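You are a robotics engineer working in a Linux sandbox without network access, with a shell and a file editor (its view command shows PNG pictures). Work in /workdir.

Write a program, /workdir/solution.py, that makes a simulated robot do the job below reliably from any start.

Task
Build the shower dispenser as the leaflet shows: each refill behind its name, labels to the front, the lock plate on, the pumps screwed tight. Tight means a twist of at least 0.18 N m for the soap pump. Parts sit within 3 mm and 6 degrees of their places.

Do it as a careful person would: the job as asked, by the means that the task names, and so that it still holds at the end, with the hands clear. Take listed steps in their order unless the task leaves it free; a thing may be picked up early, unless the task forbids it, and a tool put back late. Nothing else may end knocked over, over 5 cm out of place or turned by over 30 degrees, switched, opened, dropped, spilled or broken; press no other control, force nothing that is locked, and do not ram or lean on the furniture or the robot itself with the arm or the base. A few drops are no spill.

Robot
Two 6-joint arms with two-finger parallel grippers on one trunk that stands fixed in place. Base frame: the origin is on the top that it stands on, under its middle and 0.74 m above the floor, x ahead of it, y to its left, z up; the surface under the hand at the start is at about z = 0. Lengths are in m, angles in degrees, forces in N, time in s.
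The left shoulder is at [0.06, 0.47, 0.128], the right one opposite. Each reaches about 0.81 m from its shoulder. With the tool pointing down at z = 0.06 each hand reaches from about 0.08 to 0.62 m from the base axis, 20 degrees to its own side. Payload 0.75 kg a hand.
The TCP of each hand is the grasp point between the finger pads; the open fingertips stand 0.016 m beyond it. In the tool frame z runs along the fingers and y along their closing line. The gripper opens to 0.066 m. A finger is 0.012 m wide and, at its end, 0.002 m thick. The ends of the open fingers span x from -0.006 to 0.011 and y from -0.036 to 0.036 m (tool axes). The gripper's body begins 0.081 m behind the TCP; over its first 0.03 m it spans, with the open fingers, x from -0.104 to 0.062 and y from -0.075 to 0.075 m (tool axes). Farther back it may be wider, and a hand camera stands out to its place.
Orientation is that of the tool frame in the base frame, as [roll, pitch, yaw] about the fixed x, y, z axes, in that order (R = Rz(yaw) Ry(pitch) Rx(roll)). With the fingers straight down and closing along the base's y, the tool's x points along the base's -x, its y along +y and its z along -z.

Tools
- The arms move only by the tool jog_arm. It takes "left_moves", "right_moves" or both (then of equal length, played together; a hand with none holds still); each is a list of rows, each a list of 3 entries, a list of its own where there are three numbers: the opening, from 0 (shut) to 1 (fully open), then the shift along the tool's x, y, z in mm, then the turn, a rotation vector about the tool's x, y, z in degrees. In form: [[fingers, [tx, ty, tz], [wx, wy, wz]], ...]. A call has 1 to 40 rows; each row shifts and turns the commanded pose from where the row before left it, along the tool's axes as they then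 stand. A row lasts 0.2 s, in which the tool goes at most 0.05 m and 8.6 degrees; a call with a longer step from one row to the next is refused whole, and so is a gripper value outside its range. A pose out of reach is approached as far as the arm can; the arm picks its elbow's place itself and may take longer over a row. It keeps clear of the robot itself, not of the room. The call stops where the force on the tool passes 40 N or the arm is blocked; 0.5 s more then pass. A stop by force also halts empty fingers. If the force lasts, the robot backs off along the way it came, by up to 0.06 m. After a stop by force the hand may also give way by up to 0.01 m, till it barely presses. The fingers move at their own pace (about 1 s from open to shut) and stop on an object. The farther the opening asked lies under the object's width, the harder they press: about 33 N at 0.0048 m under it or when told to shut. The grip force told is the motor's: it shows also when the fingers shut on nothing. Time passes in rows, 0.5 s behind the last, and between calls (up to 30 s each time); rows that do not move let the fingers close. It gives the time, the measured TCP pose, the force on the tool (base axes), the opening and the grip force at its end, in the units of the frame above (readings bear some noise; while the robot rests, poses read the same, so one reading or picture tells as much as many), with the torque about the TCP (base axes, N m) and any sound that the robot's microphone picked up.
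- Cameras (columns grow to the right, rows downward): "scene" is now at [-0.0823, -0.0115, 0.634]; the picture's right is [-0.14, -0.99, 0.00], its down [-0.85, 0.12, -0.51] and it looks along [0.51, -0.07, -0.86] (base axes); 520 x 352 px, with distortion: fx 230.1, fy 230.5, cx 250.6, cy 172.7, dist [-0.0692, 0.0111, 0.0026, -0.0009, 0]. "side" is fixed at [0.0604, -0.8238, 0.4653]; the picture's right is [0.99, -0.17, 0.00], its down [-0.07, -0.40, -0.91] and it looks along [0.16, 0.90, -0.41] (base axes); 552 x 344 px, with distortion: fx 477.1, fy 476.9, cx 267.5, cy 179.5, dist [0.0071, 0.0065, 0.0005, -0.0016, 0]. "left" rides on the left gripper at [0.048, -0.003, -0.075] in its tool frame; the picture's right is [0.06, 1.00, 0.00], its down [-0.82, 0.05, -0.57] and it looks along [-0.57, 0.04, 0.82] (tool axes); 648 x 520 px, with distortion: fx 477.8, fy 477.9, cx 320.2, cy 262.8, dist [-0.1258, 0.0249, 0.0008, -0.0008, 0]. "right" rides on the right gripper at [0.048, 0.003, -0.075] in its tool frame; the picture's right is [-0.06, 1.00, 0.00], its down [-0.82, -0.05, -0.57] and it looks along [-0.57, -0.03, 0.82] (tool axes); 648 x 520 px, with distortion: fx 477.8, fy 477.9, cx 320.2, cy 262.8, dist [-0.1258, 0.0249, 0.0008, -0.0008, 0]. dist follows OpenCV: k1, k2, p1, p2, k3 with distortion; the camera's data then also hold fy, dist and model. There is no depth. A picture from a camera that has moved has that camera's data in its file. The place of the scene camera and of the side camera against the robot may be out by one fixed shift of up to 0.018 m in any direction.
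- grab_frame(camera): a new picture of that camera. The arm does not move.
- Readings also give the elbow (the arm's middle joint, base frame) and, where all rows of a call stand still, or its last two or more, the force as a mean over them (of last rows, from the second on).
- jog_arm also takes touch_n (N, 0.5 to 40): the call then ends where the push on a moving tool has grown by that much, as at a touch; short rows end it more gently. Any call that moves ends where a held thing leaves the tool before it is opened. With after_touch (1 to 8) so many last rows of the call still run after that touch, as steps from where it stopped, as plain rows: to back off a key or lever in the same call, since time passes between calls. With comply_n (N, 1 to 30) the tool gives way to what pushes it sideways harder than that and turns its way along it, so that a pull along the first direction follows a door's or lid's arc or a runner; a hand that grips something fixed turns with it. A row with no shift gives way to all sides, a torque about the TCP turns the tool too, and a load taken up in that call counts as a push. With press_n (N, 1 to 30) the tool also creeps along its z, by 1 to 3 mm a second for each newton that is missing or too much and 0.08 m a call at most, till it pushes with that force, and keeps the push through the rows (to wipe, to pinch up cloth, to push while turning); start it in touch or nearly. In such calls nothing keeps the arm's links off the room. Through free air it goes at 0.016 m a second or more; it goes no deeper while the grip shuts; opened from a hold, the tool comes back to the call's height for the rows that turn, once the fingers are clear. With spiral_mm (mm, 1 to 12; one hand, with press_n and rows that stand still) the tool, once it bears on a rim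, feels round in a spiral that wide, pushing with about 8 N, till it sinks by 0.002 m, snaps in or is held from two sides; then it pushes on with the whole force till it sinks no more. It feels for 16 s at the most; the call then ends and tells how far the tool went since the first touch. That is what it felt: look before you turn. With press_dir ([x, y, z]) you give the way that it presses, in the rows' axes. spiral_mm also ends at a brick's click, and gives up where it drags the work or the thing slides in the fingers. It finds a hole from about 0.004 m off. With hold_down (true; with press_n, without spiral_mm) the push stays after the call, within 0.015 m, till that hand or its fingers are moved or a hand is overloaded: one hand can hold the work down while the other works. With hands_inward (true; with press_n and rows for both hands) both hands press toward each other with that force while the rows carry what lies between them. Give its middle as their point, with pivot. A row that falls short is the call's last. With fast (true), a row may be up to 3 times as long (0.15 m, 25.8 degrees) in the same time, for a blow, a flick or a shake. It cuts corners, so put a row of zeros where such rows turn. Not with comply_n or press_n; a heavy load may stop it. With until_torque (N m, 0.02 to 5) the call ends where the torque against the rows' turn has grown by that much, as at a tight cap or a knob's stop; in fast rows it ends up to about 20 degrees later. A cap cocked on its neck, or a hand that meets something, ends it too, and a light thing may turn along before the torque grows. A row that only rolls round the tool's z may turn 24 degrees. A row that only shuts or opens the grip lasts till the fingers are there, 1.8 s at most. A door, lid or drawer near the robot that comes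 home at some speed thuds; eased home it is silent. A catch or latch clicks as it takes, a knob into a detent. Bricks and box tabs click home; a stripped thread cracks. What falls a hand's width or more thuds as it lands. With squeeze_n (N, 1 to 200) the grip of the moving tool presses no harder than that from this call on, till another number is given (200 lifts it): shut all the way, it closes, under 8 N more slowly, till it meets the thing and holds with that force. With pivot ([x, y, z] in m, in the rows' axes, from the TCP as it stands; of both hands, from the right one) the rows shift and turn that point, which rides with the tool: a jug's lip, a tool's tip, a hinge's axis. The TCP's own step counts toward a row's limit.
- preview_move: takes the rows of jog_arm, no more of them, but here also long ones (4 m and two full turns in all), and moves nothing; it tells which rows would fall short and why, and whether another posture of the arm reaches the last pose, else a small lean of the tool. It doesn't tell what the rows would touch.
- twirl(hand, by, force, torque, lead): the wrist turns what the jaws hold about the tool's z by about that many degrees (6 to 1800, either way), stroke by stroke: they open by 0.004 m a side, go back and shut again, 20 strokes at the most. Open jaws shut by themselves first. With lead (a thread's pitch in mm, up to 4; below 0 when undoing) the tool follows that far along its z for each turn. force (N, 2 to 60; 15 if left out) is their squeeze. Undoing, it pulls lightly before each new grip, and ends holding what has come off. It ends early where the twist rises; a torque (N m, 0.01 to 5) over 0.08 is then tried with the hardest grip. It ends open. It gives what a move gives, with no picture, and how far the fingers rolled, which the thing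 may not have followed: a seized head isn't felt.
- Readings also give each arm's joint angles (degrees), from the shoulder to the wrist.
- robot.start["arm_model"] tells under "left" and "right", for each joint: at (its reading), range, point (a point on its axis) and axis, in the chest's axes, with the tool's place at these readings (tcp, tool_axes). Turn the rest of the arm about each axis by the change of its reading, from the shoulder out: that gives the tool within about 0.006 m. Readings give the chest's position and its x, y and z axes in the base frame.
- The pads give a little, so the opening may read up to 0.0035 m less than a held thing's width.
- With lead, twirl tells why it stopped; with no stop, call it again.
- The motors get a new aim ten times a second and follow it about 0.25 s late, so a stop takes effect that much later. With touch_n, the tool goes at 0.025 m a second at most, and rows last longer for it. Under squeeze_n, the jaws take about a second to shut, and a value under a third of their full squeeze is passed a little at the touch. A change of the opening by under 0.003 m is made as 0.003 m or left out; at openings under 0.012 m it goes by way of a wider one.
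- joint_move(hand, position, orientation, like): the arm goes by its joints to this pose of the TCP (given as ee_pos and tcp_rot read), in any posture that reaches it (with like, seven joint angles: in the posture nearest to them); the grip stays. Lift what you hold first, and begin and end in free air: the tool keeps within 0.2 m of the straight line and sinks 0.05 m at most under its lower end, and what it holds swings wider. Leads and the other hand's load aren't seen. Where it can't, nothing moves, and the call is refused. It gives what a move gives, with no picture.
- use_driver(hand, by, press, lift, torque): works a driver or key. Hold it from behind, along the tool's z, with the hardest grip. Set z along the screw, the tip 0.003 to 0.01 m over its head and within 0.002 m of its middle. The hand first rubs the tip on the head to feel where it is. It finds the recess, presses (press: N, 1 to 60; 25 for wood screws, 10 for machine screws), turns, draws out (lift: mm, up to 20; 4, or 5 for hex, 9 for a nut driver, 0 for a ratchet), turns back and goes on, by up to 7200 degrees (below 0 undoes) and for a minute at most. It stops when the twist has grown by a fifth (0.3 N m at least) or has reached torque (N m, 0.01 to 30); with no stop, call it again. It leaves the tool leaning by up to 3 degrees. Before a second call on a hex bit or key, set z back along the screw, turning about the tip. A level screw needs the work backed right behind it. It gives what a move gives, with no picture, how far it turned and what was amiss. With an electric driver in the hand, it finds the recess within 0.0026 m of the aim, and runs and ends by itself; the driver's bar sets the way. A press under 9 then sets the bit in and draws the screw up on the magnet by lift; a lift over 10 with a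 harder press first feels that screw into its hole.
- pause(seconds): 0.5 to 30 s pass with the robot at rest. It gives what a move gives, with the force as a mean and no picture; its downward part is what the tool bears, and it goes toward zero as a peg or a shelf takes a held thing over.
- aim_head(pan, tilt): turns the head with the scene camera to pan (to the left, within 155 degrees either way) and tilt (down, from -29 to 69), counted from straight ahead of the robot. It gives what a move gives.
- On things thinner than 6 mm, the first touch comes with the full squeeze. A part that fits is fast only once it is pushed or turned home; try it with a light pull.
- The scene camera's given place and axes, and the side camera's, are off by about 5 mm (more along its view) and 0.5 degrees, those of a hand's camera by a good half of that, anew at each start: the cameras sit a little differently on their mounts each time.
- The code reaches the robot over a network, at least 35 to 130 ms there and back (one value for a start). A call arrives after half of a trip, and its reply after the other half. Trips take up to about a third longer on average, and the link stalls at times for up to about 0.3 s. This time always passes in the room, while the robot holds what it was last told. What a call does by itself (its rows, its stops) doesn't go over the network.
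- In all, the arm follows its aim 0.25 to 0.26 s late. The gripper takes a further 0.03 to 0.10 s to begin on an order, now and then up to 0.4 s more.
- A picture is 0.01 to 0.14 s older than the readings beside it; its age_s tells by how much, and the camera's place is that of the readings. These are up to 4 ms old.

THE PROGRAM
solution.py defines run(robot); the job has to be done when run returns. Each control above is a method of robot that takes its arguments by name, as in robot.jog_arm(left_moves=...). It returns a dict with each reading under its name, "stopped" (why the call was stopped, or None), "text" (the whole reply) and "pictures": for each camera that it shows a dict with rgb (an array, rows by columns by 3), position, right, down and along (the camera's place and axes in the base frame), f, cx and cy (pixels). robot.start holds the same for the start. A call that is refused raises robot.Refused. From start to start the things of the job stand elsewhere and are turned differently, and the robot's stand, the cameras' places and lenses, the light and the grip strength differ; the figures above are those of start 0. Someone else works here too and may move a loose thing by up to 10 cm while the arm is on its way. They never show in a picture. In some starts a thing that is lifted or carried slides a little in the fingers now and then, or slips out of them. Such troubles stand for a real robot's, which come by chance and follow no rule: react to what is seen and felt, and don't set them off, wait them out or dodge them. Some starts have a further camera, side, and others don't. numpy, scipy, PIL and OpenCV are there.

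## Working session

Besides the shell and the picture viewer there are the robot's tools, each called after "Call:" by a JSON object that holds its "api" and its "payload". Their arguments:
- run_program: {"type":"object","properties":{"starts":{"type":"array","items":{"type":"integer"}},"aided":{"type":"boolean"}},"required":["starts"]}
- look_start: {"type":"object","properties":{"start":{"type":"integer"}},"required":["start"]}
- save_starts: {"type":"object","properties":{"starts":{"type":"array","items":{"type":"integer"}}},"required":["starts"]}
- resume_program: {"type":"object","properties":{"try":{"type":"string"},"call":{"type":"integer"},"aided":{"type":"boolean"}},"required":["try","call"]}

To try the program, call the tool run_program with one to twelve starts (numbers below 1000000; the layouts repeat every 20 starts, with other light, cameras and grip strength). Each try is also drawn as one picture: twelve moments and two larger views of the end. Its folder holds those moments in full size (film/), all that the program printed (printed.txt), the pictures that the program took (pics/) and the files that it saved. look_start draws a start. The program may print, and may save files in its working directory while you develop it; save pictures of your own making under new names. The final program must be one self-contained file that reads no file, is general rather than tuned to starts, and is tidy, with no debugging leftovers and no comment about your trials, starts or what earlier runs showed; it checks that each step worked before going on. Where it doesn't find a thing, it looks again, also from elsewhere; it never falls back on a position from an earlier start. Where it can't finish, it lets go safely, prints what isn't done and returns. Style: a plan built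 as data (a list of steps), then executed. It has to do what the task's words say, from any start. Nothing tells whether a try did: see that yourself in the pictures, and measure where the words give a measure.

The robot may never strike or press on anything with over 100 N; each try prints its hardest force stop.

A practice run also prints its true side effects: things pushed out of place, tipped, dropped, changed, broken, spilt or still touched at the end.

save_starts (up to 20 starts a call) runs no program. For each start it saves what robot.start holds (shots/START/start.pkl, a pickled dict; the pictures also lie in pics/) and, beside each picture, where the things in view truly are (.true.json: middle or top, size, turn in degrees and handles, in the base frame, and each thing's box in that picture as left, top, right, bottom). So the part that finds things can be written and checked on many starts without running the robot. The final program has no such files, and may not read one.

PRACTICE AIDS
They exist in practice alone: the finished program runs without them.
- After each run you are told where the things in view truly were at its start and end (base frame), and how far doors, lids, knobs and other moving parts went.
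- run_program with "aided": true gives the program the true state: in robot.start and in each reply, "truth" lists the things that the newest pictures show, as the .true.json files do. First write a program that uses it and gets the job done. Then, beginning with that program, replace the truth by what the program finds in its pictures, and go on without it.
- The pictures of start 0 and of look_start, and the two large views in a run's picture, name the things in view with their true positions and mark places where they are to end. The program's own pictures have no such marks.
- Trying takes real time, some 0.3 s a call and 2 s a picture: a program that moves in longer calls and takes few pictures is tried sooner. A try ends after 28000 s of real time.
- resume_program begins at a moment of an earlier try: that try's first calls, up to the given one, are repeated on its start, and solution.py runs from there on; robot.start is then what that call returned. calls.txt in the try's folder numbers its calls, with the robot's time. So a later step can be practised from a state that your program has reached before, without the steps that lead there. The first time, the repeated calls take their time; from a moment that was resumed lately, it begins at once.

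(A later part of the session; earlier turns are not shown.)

```bash
cd /workdir; cat src/i_hands.py
```

```text
# ---------------------------------------------------------------- handling

THREAD_TURN, THREAD_PITCH = 728, 0.003
RUN_IN, OVERRUN = 28, 18
START_PRESS = 0.003
MOST_PUSH = 15
TIGHT_TWIST, FIRM_TWIST = 0.18, 0.3
NUDGES = ((0, 0, 0), (0, 0, 0), (1.5, 0, 0), (-1.5, 0, 0), (0, 1.5, 0.5), (0, -1.5, -0.5))
VAGUE = {"bottle": 0.8 * MM, "plate": 0.8 * MM, "pump": 2 * MM}


@dataclass
class Thread:
    """How a pump is screwed onto its bottle."""
    set_at: float  # the spout's heading when it was set on
    turn: float = 0  # the degrees screwed since
    end: float = THREAD_TURN  # the degrees at which it is expected to stop
    drag: float = 0.2  # the twist that is read while it runs freely
    twist: float = 0  # the most twist beyond that in the last stroke
    tight: bool = False


class Hands:
    """Takes things, sets them into their places and screws the pumps on."""

    def __init__(self, room, arms, eyes):
        self.room, self.arms, self.eyes = room, arms, eyes
        self.threads, self.seen_tight, self.misfits, self.relayed = {}, set(), [], False

    def close_on(self, arm, thing, goal, second_look):
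        """Brings the open fingers round a thing, to the pose that goal gives, and shuts them."""
        arm.width = width_at(thing, inv(thing.pose()) @ goal())
        arm.set_grip(arm.width + SPARE)
        planned = goal()
        arm.travel(backed(arm, planned))
        self.eyes.look(arm, thing)
        if apart(planned, goal())[1] > 20 * DEG:
            raise Trouble(f"the {thing.name} is turned otherwise than it seemed")
        if second_look:
            self.eyes.glance()
            arm.straight(backed(arm, goal(), 0.025))
            arm.settle(backed(arm, goal(), 0.025), tries=2)
            self.eyes.look(arm, thing)
        else:
            arm.settle(backed(arm, goal()), tolerance=3 * MM, tries=2)
        arm.straight(goal())
        arm.settle(goal())
        arm.set_grip(0)
        if not arm.gripping():
            thing.lose()
            raise Trouble(f"the fingers didn't close on the {thing.name}")

    @staticmethod
    def jostle(place):
        """What has been pressed on may have slid a little."""
        if place.parent:
            place.parent.root().loosen(spread(1.5, 1.5, 0, 0, 0, 0.5))

    def let_go(self, arm, thing, place):
        arm.set_grip(arm.width + SPARE)
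        thing.put(place)
        self.jostle(place)
        arm.straight(backed(arm, arm.pose()))
        self.eyes.look(arm, thing)

    def pick(self, arm, thing, grasp):
        self.close_on(arm, thing, lambda: thing.pose() @ grasp, second_look=True)
        self.room.note_rest()
        clear = thing.pose()[2, 3] + max(thing.place.depth + HOVER, 0.03)
        along_pads = log(inv(arm.pose()) @ thing.pose() @ grasp) * (1, 0, 1, 0, 1, 0)
        thing.put(Place(arm.tool, exp(along_pads) @ inv(grasp), IN_GRIP[thing.kind]))
        arm.doubts = 0
        arm.joints.loosen(np.full(6, 0.1 * DEG))
        for _ in range(3):
            if thing.pose()[2, 3] < clear - 0.008:
                arm.straight(raised(arm.pose(), clear - thing.pose()[2, 3]))
                self.eyes.look(arm, thing)

    @staticmethod
    def lower(arm, thing, target, depth):
        """Lowers a held thing toward its target, steering it, till it sinks no more."""
        seat, foot = target @ inv(thing.local), thing.local[:3, 3]
        height, trim, stuck = -arm.miss(seat, foot)[2], np.zeros(3), 0
        while stuck < (1 if height < 0.003 or arm.wrench()[0][2] > MOST_PUSH else 4) and height > -0.006:
            free = height > depth + 0.006
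            step = 0.004 if height > depth - 0.006 else 0.015 if 0.025 < height < depth - 0.015 else 0.008
            arm.straight(pose(trim) @ raised(seat, height - step - 0.002 * stuck), step=0.004, free=free)
            miss = arm.miss(seat, foot)
            if not free:
                trim = np.clip(trim + 0.6 * miss * (1, 1, 0), -0.004, 0.004)
            stuck = stuck + 1 if height + miss[2] < 0.001 else 0
            height = -miss[2]

    def set_down(self, arm, thing, place):
        """Sets a thing into its place; where the fingertips reach below it, it slides the last bit by itself."""
        subjects = [thing] + [place.parent] * (place.parent is not None)

        def hover():
            return place.hover() @ inv(thing.local)

        arm.travel(hover())
        thing.loosen(IN_GRIP[thing.kind] / 3)
        self.eyes.look(arm, *subjects)
        self.eyes.glance()
        for tries, (x, y, turn) in enumerate(NUDGES):
            if joint_room(arm, [hover(), place.pose() @ inv(thing.local)], JOINT_STOPS) < 0:
                break
            if place.parent and (tries or self.room.vagueness(place, thing) > VAGUE[thing.kind]):
                self.eyes.peek(arm, place.parent.root())
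                arm.travel(hover())
            arm.settle(hover(), thing.local[:3, 3])
            self.eyes.look(arm, *subjects)
            short = max(0.002 - (inv(thing.local) @ FINGERTIP)[2], 0) if place.parent else 0
            self.lower(arm, thing, place.pose() @ exp(spread(x, y, short / MM, 0, 0, turn)), place.depth - short)
            thing.loosen(IN_GRIP[thing.kind] / 3)
            self.eyes.look(arm, *subjects)
            if not place.parent or -0.006 < thing.pose()[2, 3] - place.pose()[2, 3] < max(0.005, short + 0.003):
                return self.let_go(arm, thing, place)
            arm.straight(hover())
            self.jostle(place)
        self.misfits.append(thing)
        raise Trouble(f"the {thing.name} doesn't go in")

    def best_move(self, thing, places):
        """The move that brings a thing to one of the places, or nearer to that."""
        stuck = self.misfits.count(thing) >= 2
        direct = None if stuck else plan_move(self.arms, thing, places)
        if direct and (direct[0] < 3 or thing.held() or self.relayed):
            return direct
        stops = self.room.stops(thing)
        relay = plan_move(self.arms, thing, places, stops)
        if relay and not (direct and direct[0] < relay[0] + 0.7):
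            return relay
        return direct or plan_move(self.arms, thing, places + stops[:48], self.room.beds(thing))

    def bring(self, things, places):
        """Brings the handiest of the things to one of the places, or to a stop on the way."""
        for arm in self.arms:
            if arm.load():
                if arm.load() not in things or arm.doubts > 1:
                    return self.put_aside()
                things = [arm.load()]
        moves = [(*move, thing) for thing in things if thing.place and not self.room.pinned(thing)
                 for move in [self.best_move(thing, places)] if move]
        if not moves:
            self.put_aside()
            for thing in things:
                if thing.place and not thing.parent:
                    thing.lose()
            raise Trouble("no grasp leads there")
        _, arm, grasp, place, thing = cheapest(moves)[0]
        if not arm.load():
            self.pick(arm, thing, grasp)
        self.set_down(arm, thing, place)
        self.misfits, self.relayed = [], place not in places

    def shed(self, arm, thing):
        """Lowers a thing as it hangs onto a free spot till it touches, and lets it go."""
        attitude = pose(R=thing.pose()[:3, :3]) @ pose(-thing.shape.centre())
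        attitude = raised(attitude, -apply(attitude, thing.shape.corners())[..., 2].min())
        move = plan_move([arm], thing, [], self.room.spots(thing, attitude))
        if move is None:
            raise Trouble(f"the {thing.name} can't be set down")
        arm.travel(raised(move[3].pose(), 0.05) @ inv(thing.local))
        self.lower(arm, thing, move[3].pose(), 0.04)
        arm.open_wide()
        thing.lose()
        arm.straight(backed(arm, arm.pose()))

    def put_aside(self):
        """Sets down whatever is held, upright if that can be done."""
        for arm in self.arms:
            thing = arm.load()
            sure = thing and arm.doubts < 2 and self.misfits.count(thing) < 3
            move = sure and plan_move([arm], thing, [], self.room.stops(thing))
            if move:
                self.set_down(arm, thing, move[3])
            elif thing:
                self.shed(arm, thing)

    def screwed(self, bottle):
        """The degrees by which the pump on a bottle has been turned since it was set on."""
        spout = heading(self.room.pump_on(bottle).local)
        thread = self.threads.setdefault(bottle, Thread(spout))
        return thread.turn + wrap(thread.set_at - spout - thread.turn * DEG) / DEG

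    @staticmethod
    def twist(arm):
        """The torque against a clockwise turn about the pads."""
        force, torque = arm.wrench()
        return (torque - np.cross(arm.pose()[:3, :3] @ PAD, force))[2]

    @staticmethod
    def helix(start, turn, step):
        """The degrees and the tool's pose at each step of a clockwise stroke."""
        return [(angle, raised(about(apply(start, PAD), -Z * angle * DEG) @ start, -THREAD_PITCH * angle / 360))
                for angle in np.linspace(0, turn, int(turn / step) + 2)[1:]]

    def tighten(self, arm, thread, turn, least):
        """Turns in small steps, past the least degrees only till the twist is firm or has been up for a while.

        Gives whether it is firm at the end.
        """
        angles, poses = zip(*self.helix(arm.joints.pose(), turn, 2.5))
        twists = []
        for angle, aim in zip(angles, arm.aims_for(map(arm.joints.angles_for, poses))):
            arm.jog([aim] * 2)
            twists.append(self.twist(arm))
            drag = min(np.percentile(twists, 25), thread.drag)
            firm = twists[-1] - drag > FIRM_TWIST
            if angle > least and (firm or max(twists[:-4], default=0) - drag > TIGHT_TWIST):
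                break
        thread.drag, thread.twist = drag, max(twists) - drag
        return firm

    def screw(self, bottle):
        """One stroke on a bottle's pump: a long one, or near the thread's end a slow one that tightens.

        The pump is tight if it stops where its end was expected, under a firm twist or as the fingers slip on it.
        """
        pump, before = self.room.pump_on(bottle), self.screwed(bottle)
        thread, left = self.threads[bottle], self.threads[bottle].end - before
        last = left < RUN_IN + 15
        ahead = max(left, 0) if left > -8 else 70
        wanted = ahead + OVERRUN if last else left - RUN_IN
        stroke = plan_stroke(self.arms, pump, wanted, OVERRUN + 10 if last else 0)
        if stroke is None:
            raise Trouble("the pump can't be reached")
        arm, grasp, turn = stroke
        self.seen_tight.clear()
        self.close_on(arm, pump, lambda: upright_at(pump) @ grasp, second_look=False)
        start, firm, thread.twist = arm.joints.pose(), False, 0
        if last:
            firm = self.tighten(arm, thread, turn, max(left - 5, 12))
        else:
            pressed = raised(start, -START_PRESS if before < 30 else 0)
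            arm.go([pressed] + [T for _, T in self.helix(pressed, turn, STROKE_STEP)], free=False, until_torque=0.3)
        rolled = (15 - heading(arm.joints.pose() @ inv(start)) / DEG) % 360 - 15
        followed = np.clip(ahead, rolled - OVERRUN, rolled) if last else rolled
        thread.turn = before + followed
        sunk = min(thread.turn, THREAD_TURN) / 360 * THREAD_PITCH
        local = pose((LOOSE_PUMP - sunk) * Z) @ turned(Z * (heading(pump.local) - followed * DEG))
        self.let_go(arm, pump, Place(bottle, local, spread(1, 1, 2, 1.5, 1.5, 10), pump.place.depth))
        after = self.screwed(bottle)
        thread.tight = abs(after - thread.end) < 6 and (firm or (thread.twist > TIGHT_TWIST and abs(left) < 4))
        stalled = firm or after - before < min(20, turn / 2)
        thread.end = after if stalled else max(thread.end, THREAD_TURN)

    def review(self, bottle):
        """Looks whether the spout of a tight pump still points as it did."""
        pump, thread = self.room.pump_on(bottle), self.threads[bottle]
        arm = self.eyes.go_and_see(self.arms, [apply(pump.pose(), SPOUT.centre())])
        if arm is None:
            raise Trouble("the pump can't be looked at")
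        pump.loosen(spread(0, 0, 0, 0, 0, 60))
        self.eyes.look(arm, pump)
        if self.room.doubt(pump, bottle)[5, 5] < (3 * DEG) ** 2:
            thread.tight = abs(self.screwed(bottle) - thread.end) < 6
            if thread.tight:
                self.seen_tight.add(bottle)

    def recover(self):
        """Gets both hands clear after a mishap."""
        for arm in self.arms:
            if not arm.parked:
                if arm.load():
                    arm.straight(overhead(arm.side, arm.pose(), arm.pose()[2, 3] + 0.03))
                else:
                    if arm.grip == 0 and arm.opening > 0.004:
                        arm.set_grip(arm.opening + SPARE)
                    arm.straight(backed(arm, arm.pose(), 0.04))
                arm.park()
```

```bash
cd /workdir; cat src/f_plan.py src/g_arm.py
```

```text
# ---------------------------------------------------------------- finding grasps and routes

WIDTH = {"bottle": 0.0478, "neck": 0.0208, "plate": 0.0414, "bridge": 0.057, "pump": 0.0308, "tube": 0.006}
FINGERTIP = np.array([0.004, 0, 0.016, 1])
FINGER_END = FINGERTIP[:3] - 0.002 * Z
# Ways to grip a thing: the cost, the point (x, z) of the thing, the point of the fingers, the azimuths, the most tilt.
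GRIPS = {
    "bottle": [(0, (0, 0.078), PAD, range(0, 360, 90), 130), (1.5, (0, 0.055), PAD, range(0, 360, 90), 130),
               (4, (0, 0.025), PAD, range(0, 360, 90), 140), (5, (0, 0.111), PAD, range(0, 360, 15), 130)],
    "plate": [(0, (0, 0.003), PAD - 0.005 * Z, (0, 180), 40), (1, (0, 0.006), PAD, (0, 180), 40),
              (1.5, (0, 0.0035), FINGER_END, (0, 180), 40),
              *((4 + 20 * abs(x), (x, 0.0035), FINGER_END, (0, 180), 50) for x in np.linspace(-0.12, 0.12, 6)),
              *((6, (x, 0.0035), FINGER_END, (90, 270), 30) for x in (-0.04, 0.04))],
    "pump": [(0, (0, COLLAR), PAD, range(0, 360, 15), 130),
             *((cost, (0, z), PAD, range(0, 360, 15), 140) for cost, z in ((4, 0.063), (5, 0.038), (6, 0.012)))],
}
AWKWARD = 4
SPARE = 0.018
WRIST_REACH = 0.592
STROKE_STEP = 7.5


def link_balls(side, q):
    """Balls along the upper arm, round its cranked end and along the forearm."""
    _, axes, (shoulder, _, elbow, wrist, _, _) = chain(side, q)
    corner = shoulder + rot(axes[1] * q[1]) @ (UPPER_ARM[2] * Z)
    centres = np.r_[np.linspace(shoulder, corner, 9)[4:], np.linspace(elbow, wrist, 9)]
    return np.c_[centres, np.full(len(centres), 0.034)]


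def moved_balls(T, balls):
    return np.c_[apply(T, balls[:, :3]), balls[:, 3]]


def arm_balls(side, poses, opening, carried=None):
    """For each pose of the tool, balls that fill the arm and what it carries (a thing and its pose in the hand)."""
    hand = np.r_[finger_balls(opening), HAND_BALLS]
    if carried:
        hand = np.r_[hand, moved_balls(carried[1], CARRIED_BALLS[carried[0].kind])]
    return np.array([np.r_[moved_balls(T, hand), link_balls(side, inverse(side, T))] for T in poses])


def clearance(arm, poses, opening, carried=None, ignore=()):
    """For each pose of the tool, the least gap between the arm with what it carries and the room."""
    balls = arm_balls(arm.side, poses, opening, carried)
    points, radii = balls[..., :3], balls[..., 3]
    gaps = np.minimum(points[..., 2] - radii, 0.08)
    for thing in arm.world.things():
        if thing not in ignore and not thing.rides_on(arm.tool) and not (carried and thing is carried[0]):
            local = apply(inv(thing.pose()), points)
            near = thing.shape.near(local, 0.08)
            if near.any():
                gaps[near] = np.minimum(gaps[near], thing.shape.distance(local[near]) - radii[near])
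    return gaps.min(1)


def joint_room(arm, poses, limits=JOINT_RANGE):
    return min(room_in_joints(arm.joints.angles_for(T), limits) for T in poses)


def sweep(side, start, goal, turns=0):
    """Poses from start to goal: the wrist swings round the shoulder, the tool turns about the vertical."""
    ends = []
    for T in (start, goal):
        x, y, z = T[:3, 3] - WRIST_TO_TCP * T[:3, 2] - SHOULDER[side]
        ends.append(np.array([np.arctan2(y, x), np.hypot(x, y), z]))
    yaw = heading(goal[:3, :3] @ start[:3, :3].T)
    lean = rotvec(rot(-Z * yaw) @ goal[:3, :3] @ start[:3, :3].T)
    yaw += 2 * np.pi * turns
    way = ends[1] - ends[0]
    length = np.linalg.norm(way * (max(ends[0][1], ends[1][1]) + 0.1, 1, 1))
    count = int(max(length / 0.025, np.hypot(yaw, 1.5 * np.linalg.norm(lean)) / (7 * DEG))) + 1
    poses = []
    for share in np.arange(1, count + 1) / count:
        azimuth, out, height = ends[0] + share * way
        R = rot(Z * yaw * share) @ rot(lean * share) @ start[:3, :3]
        wrist = SHOULDER[side] + (out * np.cos(azimuth), out * np.sin(azimuth), height)
        poses.append(pose(wrist + WRIST_TO_TCP * R[:, 2], R))
    return poses


def overhead(side, T, height, swing=0):
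    """The pose T brought up to a height, swung round the shoulder and drawn in where it is out of reach."""
    T = raised(T, max(height - T[2, 3], 0))
    wrist = T[:3, 3] - WRIST_TO_TCP * T[:3, 2] - SHOULDER[side]
    out = min(np.hypot(*wrist[:2]), np.sqrt(max(WRIST_REACH ** 2 - wrist[2] ** 2, 0.04)))
    shift = rot(Z * swing) @ unit(wrist * (1, 1, 0)) * out - wrist * (1, 1, 0)
    return pose(shift) @ T


def backed(arm, T, distance=0.05):
    """The tool drawn back along its axis, and leant toward the shoulder where that is out of reach."""
    T = T @ pose(-distance * Z)
    axis = np.cross(Z, unit((SHOULDER[arm.side] - T[:3, 3]) * (1, 1, 0)))
    leans = [about(apply(T, PAD), axis * lean * DEG) @ T for lean in range(0, 9, 2)]
    return next((lean for lean in leans if arm.joints.angles_for(lean)[2] > 31 * DEG), leans[-1])


def route(arm, start, goal, opening, carried=None, height=0, margins=(0.025, 0.012, 0.004)):
    """Legs of joint angles that lead from start to goal, at least that high and clear of everything, or None."""
    if joint_room(arm, [goal], JOINT_STOPS) < 0:
        return None
    ends, routes = clearance(arm, [start, goal], opening, carried), []
    for swing, rise in itertools.product((0, 0.15, -0.15), (None, 0, 0.04, 0.08, 0.12, 0.17)):
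        stops = [start, goal]
        if rise is not None:
            level = max(start[2, 3], goal[2, 3], height) + rise
            stops[1:1] = [overhead(arm.side, start, level), overhead(arm.side, goal, level, swing)]
        elif swing or min(start[2, 3], goal[2, 3]) < height:
            continue
        for turns in (0, 1, -1):
            legs = [sweep(arm.side, a, b, turns * (i == len(stops) // 2 - 1))
                    for i, (a, b) in enumerate(itertools.pairwise(stops))]
            angles = np.array([arm.joints.angles_for(T) for T in sum(legs, [start])])
            if room_in_joints(angles) > -20 * DEG and abs(np.diff(angles, axis=0)).max() < 30 * DEG:
                break
        else:
            continue
        angles = np.clip(angles[1:], *JOINT_STOPS.T)
        legs = np.split(angles, np.cumsum([len(leg) for leg in legs[:-1]], dtype=int))
        poses = [arm.joints.pose_at(q) for q in angles]
        gaps = clearance(arm, poses, opening, carried)
        eased = [np.linalg.norm([T[:3, 3] - end[:3, 3] for T in poses], axis=1) * 0.2 + gap - 0.002
                 for end, gap in zip((start, goal), ends)]
        margin = np.where(gaps < np.minimum(*eased), gaps, np.inf).min()
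        if margin >= margins[0]:
            return legs
        routes.append((margin, (gaps < margins[1]).sum(), legs))
    roomy = [legs for least in margins for margin, _, legs in routes if margin >= least]
    narrow = [legs for _, legs in cheapest(entry[1:] for entry in routes if entry[0] > min(ends) - 0.002)]
    return next(iter(roomy + narrow), None)


def grasp_at(point, azimuth, tilt, pad=PAD):
    """The tool's pose that has the pads on a point, turned about z and tilted about the closing line."""
    return pose(point) @ turned(Z * azimuth * DEG) @ DOWN @ turned(Y * tilt * DEG) @ pose(-pad)


def clears_spout(grasp):
    fingers = np.vstack([finger_balls(WIDTH["pump"] + more) for more in (0, SPARE / 2, SPARE)])
    return (SPOUT.distance(apply(grasp, fingers[:, :3])) - fingers[:, 3]).min() > 0.005


def width_at(thing, grasp):
    """How wide a thing is where it is gripped; a plate's bridge lies between two of its holes."""
    height = grasp[2, :3] @ PAD + grasp[2, 3]
    part = {"bottle": height > 0.1 and "neck", "plate": abs(grasp[0, 1]) > 0.7 and "bridge",
            "pump": height < 0.072 and "tube"}[thing.kind]
    return WIDTH[part or thing.kind]


@functools.cache
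def grasps(kind):
    """The tool's possible poses in a thing's frame, each after its cost; some tilts hide a pump's tube."""
    choices = [(cost + 0.5 * (kind == "pump" and tilt < -20), grasp_at((x, 0, z), azimuth, tilt, pad))
               for cost, (x, z), pad, azimuths, most in GRIPS[kind]
               for azimuth in azimuths for tilt in range(-most, most + 1, 10)
               if cost < AWKWARD or kind == "plate" or abs(tilt) > 30]
    return [(cost, grasp) for cost, grasp in choices if kind != "pump" or clears_spout(grasp)]


def shortfall(value, ample):
    return max(1 - value / ample, 0) ** 2


def holds(choices, thing, T, depth):
    """Those choices (cost, arm, grasp, ...) by which a thing at the pose T can be taken or set down."""
    for cost, arm, grasp, *more in choices:
        P, opening = T @ grasp, width_at(thing, grasp) + SPARE
        lean, lowest_tip = angle_between(P[:3, 2], -Z), P[2] @ FINGERTIP - abs(P[2, 1]) * opening / 2
        if lean < 65 * DEG and lowest_tip > -0.003 and joint_room(arm, [P]) > 2 * DEG:
            poses = [P, raised(P, depth + HOVER), backed(arm, P, 0.025), backed(arm, P)]
            room = joint_room(arm, poses)
            gap = clearance(arm, poses, opening, ignore=(thing,)).min() if room > 2 * DEG else -1
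            if gap > -0.004:
                yield cost + lean ** 2 + shortfall(room, 20 * DEG) + shortfall(gap, 0.008), arm, grasp, *more


def plan_move(arms, thing, places, stops=()):
    """The cost, arm, grasp and place of the best move to one of the places; None if there is none.

    With stops, the move leads to one of them from which a second move gets to one of the places;
    only such a first move may use an awkward grasp.
    """
    choices = [(cost + 0.2 * arm.parked, arm, grasp) for arm in arms for cost, grasp in grasps(thing.kind)]
    handy = [choice for choice in choices if choice[0] < AWKWARD]
    holder = next((arm for arm in arms if thing.parent is arm.tool), None)
    taken = ([(0, holder, inv(thing.local))] if holder
             else cheapest(holds(choices if stops else handy, thing, thing.pose(), thing.place.depth)))

    def moves_to(goals, among, count=None):
        found = ((cost + place.cost, *how, place) for place in goals
                 for cost, *how in holds(among, thing, place.pose(), place.depth))
        return cheapest(itertools.islice(found, count))

    def passable(arm, grasp, place, source=None):
        start = source.hover() if source else raised(thing.pose(), 0 if holder else thing.place.depth + HOVER)
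        return route(arm, start @ grasp, place.hover() @ grasp, width_at(thing, grasp), (thing, inv(grasp)))

    @functools.cache
    def leads_on(stop):
        return stop not in onward or any(passable(*move[1:]) for move in onward[stop][:3])

    moves, onward = [] if stops else moves_to(places, taken), {}
    if stops and taken:
        given = cheapest(move for choice in handy for move in moves_to(places, [choice], 1))
        for stop in stops[:400]:
            if places:
                onward[stop] = moves_to([stop], given, 6)
            for then in onward.get(stop, [(0,)])[:1]:
                moves += [(move[0] + then[0], *move[1:]) for move in moves_to([stop], taken, 8)[:2]]
            if len(moves) >= 30:
                break
    first, again = itertools.tee(move for move in cheapest(moves, 25) if passable(*move[1:]))
    return next((move for move in first if leads_on(move[3])), None) or next(again, None)


def upright_at(pump):
    """The frame that stands upright under a pump's collar and is turned as the pump is."""
    return pose(apply(pump.pose(), COLLAR * Z) - COLLAR * Z) @ turned(Z * heading(pump.pose()))


def plan_stroke(arms, pump, wanted, slip=0):
    """The arm, the grasp and the degrees of the best clockwise stroke; the fingers may slip by so much."""
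    T, count, strokes = upright_at(pump), int(360 / STROKE_STEP), []
    for arm, tilt in itertools.product(arms, range(-40, 41, 10)):
        ring = [grasp_at(COLLAR * Z, -i * STROKE_STEP, tilt) for i in range(count)]
        rooms = np.array([joint_room(arm, [T @ grasp, backed(arm, T @ grasp)]) for grasp in ring])
        fine, gaps = rooms > 3 * DEG, np.zeros(count)
        if not fine.any():
            continue
        poses = [P for grasp in itertools.compress(ring, fine) for P in (T @ grasp, backed(arm, T @ grasp, 0.025))]
        gaps[fine] = clearance(arm, poses, WIDTH["pump"] + SPARE, ignore=(pump,)).reshape(-1, 2).min(1)
        fine &= gaps > 0.002
        clear = np.array([clears_spout(grasp) for grasp in ring])
        for first in np.flatnonzero(fine):
            if np.roll(clear, -first)[:int(slip / STROKE_STEP) + 1].all():
                steps = min(np.roll(fine, -first).argmin(), int(np.ceil(wanted / STROKE_STEP)) + 1)
                turn = min((steps - 1) * STROKE_STEP, wanted)
                strain = (shortfall(np.roll(rooms, -first)[:steps].min(), 15 * DEG)
                          + shortfall(np.roll(gaps, -first)[:steps].min(), 0.008))
                aside = abs(np.cos(first * STROKE_STEP * DEG + slip * DEG / 2))
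                strokes.append((1.5 * abs(tilt) + 30 * (arm.parked + strain + aside) - turn, arm, ring[first], turn))
    return next((stroke[1:] for stroke in cheapest(strokes) if stroke[3] >= min(wanted, 30)), None)


def vantages(arm, point, facing, rng, distances=(0.19, 0.28)):
    """Poses of the tool, after their costs, whose camera looks at a point, from the side it faces if given."""
    for _ in range(500):
        lean = rot(X * rng.normal(0, 15 * DEG)) @ rot(Y * rng.uniform(-45 * DEG, 20 * DEG))
        R = rot(Z * rng.uniform(-np.pi, np.pi)) @ DOWN[:3, :3] @ lean
        sight = R @ rot(-Y * rng.uniform(17, 28 if facing is None else 40) * DEG) @ Z
        if facing is None or dot(sight, facing) < -0.5:
            T = pose(point - rng.uniform(*distances) * sight - R @ arm.camera.local[:3, 3], R)
            angles = arm.joints.angles_for(T)
            if room_in_joints(angles) > 6 * DEG:
                way = abs(angles - arm.joints.angles).max() / np.pi + arm.parked
                yield way + (angle_between(R[:, 2], -Z) / (60 * DEG)) ** 2 + rng.uniform(0, 0.5), arm, T


# ---------------------------------------------------------------- moving an arm

FULL_OPENING = 0.066
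MOST_ROWS, ROW = 40, (42, 7.8)
SLACK = DEG * np.array([0.25, 0.5, 0.38, 0.17, 0.12, 0.27])
LEAST_TURN = DEG * np.array([0.04, 0.08, 0.08, 0.15, 0.12, 0.2])
PARKED = {side: pose((0.33, 0.39 * k, 0.28)) @ turned(Z * -15 * k * DEG) @ DOWN
          for side, k in (("left", 1), ("right", -1))}


class Trouble(Exception):
    """What keeps a step from going on."""


def tool_reading(reply, side):
    roll, pitch, yaw = DEG * np.array(reply[side + "_tcp_rot"])
    return pose(reply[side + "_ee_pos"], rot(Z * yaw) @ rot(Y * pitch) @ rot(X * roll))


class Arm:
    """Moves one arm to true poses, allowing for the sag and the friction of its joints."""

    def __init__(self, robot, world, side):
        self.robot, self.world, self.side = robot, world, side
        self.mount = inv(tool_reading(robot.start, side)) @ picture_pose(robot.start["pictures"][side])
        self.joints = Joints(world, side)
        self.tool = Frame(world, self.joints, np.eye(4), PLAY)
        self.camera = Frame(world, self.tool, self.mount, spread(3.5, 3.5, 3.5, 0.3, 0.3, 0.3))
        self.grip, self.sag, self.parked, self.other = 1.0, np.zeros(6), False, None
        self.width, self.doubts = 0, 0
        self.note(robot.start)
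        self.restart()

    def note(self, reply):
        self.reply = reply
        self.opening = reply[self.side + "_opening"]
        self.joints.angles = inverse(self.side, tool_reading(reply, self.side))
        self.tool.seat(self.joints, np.eye(4), PLAY)

    def restart(self):
        """After a stop, the robot aims at where it stands."""
        self.aim, self.sense = self.joints.angles.copy(), np.zeros(6)

    def pose(self):
        return self.tool.pose()

    def view(self):
        picture = self.robot.grab_frame(camera=self.side)["pictures"][self.side]
        self.joints.angles = inverse(self.side, picture_pose(picture) @ inv(self.mount))
        self.tool.seat(self.joints, np.eye(4), PLAY)
        return View(picture, self.camera)

    def load(self):
        return next((thing for thing in self.world.things() if thing.parent is self.tool), None)

    def gripping(self):
        """Whether the fingers stand as far apart as the thing that they were shut on is wide."""
        return abs(self.opening - self.width) < min(0.005, 0.75 * self.width)

    def carried(self):
        return self.load() and (self.load(), self.load().local)

    def balls(self):
        return arm_balls(self.side, [self.pose()], self.opening)[0]

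    def wrench(self):
        return [np.array(self.reply[self.side + key]) for key in ("_ft_force", "_ft_torque")]

    def steps(self, aims):
        """The tool's shift (mm) and turn (degrees) from each of these joint angles to the next."""
        poses = [forward(self.side, q) for q in aims]
        return np.array([log(inv(a) @ b).reshape(2, 3) / [[MM], [DEG]] for a, b in itertools.pairwise(poses)])

    def jog(self, aims, **options):
        """Aims at these joint angles in turn; only a stop on the torque asked for is no trouble."""
        way = [self.aim]
        for aim in aims:
            splits = (np.linspace(way[-1], aim, count) for count in itertools.count(2))
            way += list(next(split for split in splits if (np.linalg.norm(self.steps(split), axis=2) < ROW).all())[1:])
        for first in range(0, len(way) - 1, MOST_ROWS):
            part = way[first:first + MOST_ROWS + 1]
            rows = [[self.grip, *step] for step in self.steps(part).round(6).tolist()]
            try:
                self.note(self.robot.jog_arm(**{self.side + "_moves": rows}, **options))
            except self.robot.Refused as refusal:
                raise Trouble(refusal) from None
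            self.aim, load = part[-1], self.load()
            stop = self.reply["stopped"] or ("out of reach" in self.reply["text"] and "the arm fell short")
            if stop:
                self.restart()
            if load and self.grip == 0 and not self.gripping():
                load.lose()
                raise Trouble(f"the {load.name} slipped out of the fingers")
            if stop and "torque" not in stop:
                raise Trouble(stop)
            if stop:
                break

    def aims_for(self, waypoints):
        """The joint angles to aim at so as to pass through these readings."""
        last, aims = self.joints.angles, [self.aim]
        for q in waypoints:
            moving = abs(q - last) > LEAST_TURN
            self.sense = np.where(moving, np.sign(q - last), self.sense)
            last = np.where(moving, q, last)
            aims.append(np.where(moving, q + self.sag + self.sense * SLACK, aims[-1]))
        return aims[1:]

    def follow(self, waypoints, free=True, **options):
        """Goes through joint readings. In free air it learns the sag from where it ends."""
        ways, aims = abs(np.array(waypoints) - self.joints.angles), self.aims_for(waypoints)
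        self.jog(aims + aims[-1:], **options)
        if free:
            gain = (ways > LEAST_TURN).any(0) * (0.9 if ways[-1].max() > 10 * DEG else 0.6)
            self.sag += gain * (self.aim - self.joints.angles - self.sense * SLACK - self.sag)

    def go(self, poses, **options):
        self.follow([self.joints.angles_for(T) for T in poses], **options)

    def straight(self, goal, step=0.012, **options):
        start = self.joints.pose()
        way = log(inv(start) @ goal)
        count = int(max(np.linalg.norm(way[:3]) / step, np.linalg.norm(way[3:]) / (5 * DEG))) + 1
        self.go([start @ exp(way * (i + 1) / count) for i in range(count)], **options)

    def miss(self, goal, point):
        """How far a point of the tool is from where it would be at the goal."""
        return apply(goal, point) - apply(self.joints.pose(), point)

    def settle(self, goal, point=PAD, tolerance=1.2 * MM, tries=6):
        """Brings a point of the tool to its place; the wrist is left alone while it is nearly right."""
        for _ in range(tries):
            q = self.joints.angles_for(goal)
            calm = (abs(q - self.joints.angles) < 0.6 * DEG) & (np.arange(6) > 2)
            if calm[3:].all() and np.linalg.norm(self.miss(goal, point) * (1, 1, 0.5)) < tolerance:
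                break
            q[calm] = self.joints.angles[calm]
            T, axes, points = chain(self.side, q + self.joints.offsets)
            lever = np.cross(axes, apply(T, point) - points)[:3].T
            error = apply(inv(self.joints.footing()) @ goal, point) - apply(T, point)
            q[:3] += np.linalg.solve(lever.T @ lever + 1e-4 * np.eye(3), lever.T @ error)
            self.follow([q])

        grip = float(np.clip(opening / FULL_OPENING, 0, 1))
        if grip != self.grip:
            self.grip = grip
            self.jog([self.aim] * 2)

    def open_wide(self):
        self.set_grip(FULL_OPENING)

    def way_to(self, goal, height=0):
        return route(self, self.pose(), goal, self.opening, self.carried(), height)

    def travel(self, goal, height=0):
        """Goes to a pose round all that is in the way, once the other arm has made room."""
        legs = self.way_to(goal, height)
        if legs is None:
            raise Trouble("no clear way was found")
        if goal is not PARKED[self.side]:
            self.other.park()
        self.parked = goal is PARKED[self.side]
        for leg in legs:
            if abs(leg - self.joints.angles).max() > DEG or leg is legs[-1]:
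                self.follow(leg)

    def park(self):
        if not self.parked:
            self.travel(PARKED[self.side], height=0.24)
```

```bash
cd /workdir; ls runs | tail -15; ls runs/030_start170; sed -n 85,105p runs/030_start170/calls.txt | cut -c1-260; cat dev/replay.py; cat dev/spy.py
```

```text
029_start159
029_start4
029_start8
030_start160
030_start161
030_start162
030_start163
030_start164
030_start165
030_start166
030_start167
030_start168
030_start169
030_start170
030_start171
calls.txt
film
film.png
log.pkl
pics
printed.txt
solution.py
spy.txt
v008.jpg
v012.jpg
v014.jpg
v018.jpg
v020.jpg
v025.jpg
v027.jpg
v029.jpg
v031.jpg
v033.jpg
v037.jpg
v041.jpg
v045.jpg
v048.jpg
v052.jpg
v056.jpg
v064.jpg
v078.jpg
v081.jpg
v084.jpg
v087.jpg
v091.jpg
v093.jpg
v100.jpg
v124.jpg
v126.jpg
v128.jpg
v132.jpg
v136.jpg
v140.jpg
v145.jpg
v149.jpg
v155.jpg
v158.jpg
v162.jpg
v165.jpg
v169.jpg
v173.jpg
v176.jpg
v184.jpg
v187.jpg
v191.jpg
v194.jpg
v198.jpg
v202.jpg
v208.jpg
v213.jpg
v222.jpg
v225.jpg
v230.jpg
v233.jpg
v240.jpg
v244.jpg
v248.jpg
v253.jpg
v262.jpg
v265.jpg
v271.jpg
v274.jpg
v278.jpg
v280.jpg
v285.jpg
v300.jpg
v303.jpg
v307.jpg
v311.jpg
v315.jpg
v319.jpg
v327.jpg
v344.jpg
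v347.jpg
v354.jpg
v362.jpg
v367.jpg
v379.jpg
v383.jpg
v390.jpg
v394.jpg
v419.jpg
v421.jpg
v433.jpg
v438.jpg
v441.jpg
v445.jpg
v449.jpg
v454.jpg
v469.jpg
v472.jpg
v476.jpg
v485.jpg
v490.jpg
v498.jpg
v502.jpg
v512.jpg
v516.jpg
v540.jpg
v542.jpg
v567.jpg
v571.jpg
v582.jpg
v585.jpg
v588.jpg
v592.jpg
v596.jpg
v600.jpg
v614.jpg
v617.jpg
v621.jpg
v630.jpg
v635.jpg
v642.jpg
v646.jpg
v654.jpg
v656.jpg
v676.jpg
v681.jpg
v683.jpg
v685.jpg
85 162.4 s grab_frame
86 163.9 s jog_arm
87 163.9 s grab_frame
88 165.7 s jog_arm
89 167.6 s jog_arm
90 168.9 s jog_arm
91 169.0 s grab_frame
92 175.4 s jog_arm
93 175.5 s grab_frame
94 177.9 s jog_arm
95 179.9 s jog_arm
96 184.5 s jog_arm
97 185.5 s jog_arm
98 190.3 s jog_arm
99 192.3 s jog_arm
100 192.3 s grab_frame
101 198.1 s jog_arm
102 200.1 s jog_arm
103 204.6 s jog_arm
104 205.6 s jog_arm
105 209.7 s jog_arm
# offline replay of a run: load(dir) gives the log with pictures; upto(L, call) gives the job. LIB=020 uses that run's code.
import sys,glob,os,pickle; sys.path.insert(0,'/workdir/dev')
if os.environ.get('LIB'): exec(open('/workdir/dev/old/%s.py'%os.environ['LIB']).read().split('\nimport pickle,time')[0])
else: from lib import *
exec(open('/workdir/dev/dbg.py').read())
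class Stop(BaseException): pass
class Pic(dict):
    def __getitem__(s,k):
        return cv2.imread(dict.__getitem__(s,'file'))[...,::-1].copy() if k=='rgb' else dict.__getitem__(s,k)
def load(d):
    d=glob.glob('/workdir/runs/'+d)[0]
    L=pickle.load(open(d+'/log.pkl','rb'))
    fs=sorted(glob.glob(d+'/pics/*.png'),key=lambda f:int(os.path.basename(f).split('_')[0]))
    fs=[f for f in fs if not os.path.basename(f).startswith('000')]
    for c in L[0][2]['pictures']: L[0][2]['pictures'][c]=Pic(L[0][2]['pictures'][c],file=f'{d}/pics/000_{c}.png')
    i=0
    for n,k,o in L:
        if n=='grab_frame':
            assert k['camera'] in os.path.basename(fs[i]),(fs[i],k)
            o['pictures'][k['camera']]=Pic(o['pictures'][k['camera']],file=fs[i]); i+=1
    return L
class Replay:
    class Refused(Exception): pass
    def __init__(s,L,stop=1e9): s.L=L; s.start=L[0][2]; s.i=0; s.stop=stop
    def __getattr__(s,name):
        def f(**k):
            s.i+=1
            if s.i>s.stop or s.i>=len(s.L) or s.L[s.i][0]!=name or k.get('camera')!=s.L[s.i][1].get('camera'):
                print('replay ends at',s.i,name); raise Stop
            return s.L[s.i][2]
        return f
def upto(L,stop):
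    jobs=[]; init=Job.__init__
    def hook(s,r): init(s,r); jobs.append(s)
    Job.__init__=hook
    try: run(Replay(L,stop))
    except Stop: pass
    finally: Job.__init__=init
    return jobs[0]
import builtins
_F=open('spy.txt','w')
def print(*a,**k): builtins.print(*a,file=_F,flush=True)
NAMES={'holder':'dispenser holder','plate':'lock plate','pump':'soap pump','stand':'pump stand'}
def _err(th):
    n=NAMES.get(th.kind,th.name+' refill'); ts=[t for t in (_R.truth or []) if t['name']==n]
    if not ts: return ''
    c=apply(th.pose(),OFF[n]); t=min(ts,key=lambda t:np.linalg.norm(c-t['centre'])); per=90 if th.kind=='bottle' else 360 if th.kind=='pump' else 180
    return '{%.1f %.1f %.1f %.1f t%.0f/%d}'%(*((c-t['centre'])/MM),(heading(th.pose())/DEG-t['yaw']+per/2)%per-per/2,angle_between(th.pose()[:3,2],Z)/DEG,t['tilt'])
def _n(): return '#%d'%(len(_R.log)-1)
def spy(cls,name,after=None,before=None):
    f=getattr(cls,name); static=isinstance(cls.__dict__[name],staticmethod)
    def g(*a,**k):
        if before: before(*a,**k)
        o=f(*a,**k)
        if after: after(o,*a,**k)
        return o
    setattr(cls,name,staticmethod(g) if static else g)
def _track(o,s,view,doubted=()):
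    print(_n(),'  see',' '.join('%s%s %.2f%s'%('*'*(t in doubted),t.name[:5],v,_err(t) if t in doubted else '') for t,v in o.items()))
    cv2.imwrite('v%03d.jpg'%(len(_R.log)-1),draw(view,s.room,1))
spy(Eyes,'track',_track)
spy(Eyes,'detect',lambda o,s,v,t,c=False:print(_n(),'  detect',t.name+'+'*c,'%.2f'%o[0],o[1] and (o[1].parent and o[1].parent.name,apply(v.camera.pose()@o[2]['pose'],t.shape.centre())/MM,'askew'*(o[1].sigma is ASKEW),round(angle_between((v.camera.pose()@o[2]['pose'])[:3,2],Z)/DEG))))
spy(Hands,'shed',None,lambda s,a,t:print(_n(),'SHED',t.name))
spy(Job,'take',lambda o,s,st:o or print('FAILED',st.name),lambda s,st:print(_n(),'t=%.0f cpu=%.0f'%(max(o.get('time_s',0) for _,_,o in _R.log[-9:]),time.process_time()),'STEP',st.name))
spy(Job,'assembly_plan',None,lambda s:print(' signs',s.eyes.signs,'ink',{b.name:{f:np.round(v,2).tolist() for f,v in i.items()} for b,i in s.room.ink.items()},'offsets',[a.joints.offsets/DEG for a in s.arms]))
spy(Hands,'pick',lambda o,s,a,t,g:print(_n(),'  picked',a.opening,'in hand',md(log(g@t.local))),lambda s,a,t,g:print(_n(),' pick',t.name,a.side,'tilt %.0f'%(angle_between(g[:3,2],-Z)/DEG)))
spy(Hands,'set_down',lambda o,s,a,t,p:print(_n(),'  set',md(log(inv(p.pose())@t.pose()))),lambda s,a,t,p:print(_n(),' set_down',t.name,'on',p.parent and p.parent.name,p.pose()[:3,3]/MM))
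spy(Hands,'lower',lambda o,a,t,T,d:print(_n(),'  lowered',md(log(inv(T)@t.pose())),a.reply[a.side+'_ft_force']),lambda a,t,T,d:print(_n(),'  lower from',md(log(inv(T)@t.pose()))))
_lk=Eyes.look
def _look(s,arm,*sub):
    th=arm.load(); a=th and th.local
    o=_lk(s,arm,*sub)
    if th and (np.linalg.norm(apply(inv(th.local),PAD)-apply(inv(a),PAD))>.0025 or apart(a,th.local)[1]>4*DEG): print(_n(),'SLID',th.name,(apply(inv(th.local),PAD)-apply(inv(a),PAD))/MM,'%.0f'%(apart(a,th.local)[1]/DEG))
    return o
Eyes.look=_look
spy(Eyes,'peek',None,lambda s,a,b:print(_n(),'  peek'))
spy(World,'vagueness',lambda o,*a:print(_n(),'  vague %.2f'%(o/MM)))
spy(Hands,'twist',lambda o,a:_TW.append(round(float(o),2)))
_TW=[]
def _screw(o,s,b):
    print(_n(),'  stroke',[a.side for a in s.arms if not a.parked],'now %.0f'%s.screwed(b),'guess %.0f'%s.threads[b].turn,'z %.1f'%(s.room.pump_on(b).local[2,3]/MM),'tight',s.threads[b].tight,_TW); _TW.clear()
spy(Hands,'screw',_screw)
spy(Hands,'review',lambda o,s,b:print(_n(),'  REVIEW',b.name[:4],'%.1f sd %.1f'%(s.screwed(b)-s.threads[b].end,s.room.doubt(s.room.pump_on(b),b)[5,5]**.5/DEG),s.threads[b].tight))
_run=run
def run(robot):
    global _R
    _R=Logged(robot)
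    try: _run(_R)
    except Exception: traceback.print_exc(file=_F); builtins.print('CRASH')
    finally:
        _R.save(False); print('END calls',len(_R.log),'cpu %.0f'%time.process_time()); _F.close(); builtins.print(*open('spy.txt').read().split('\n')[-3:])
```

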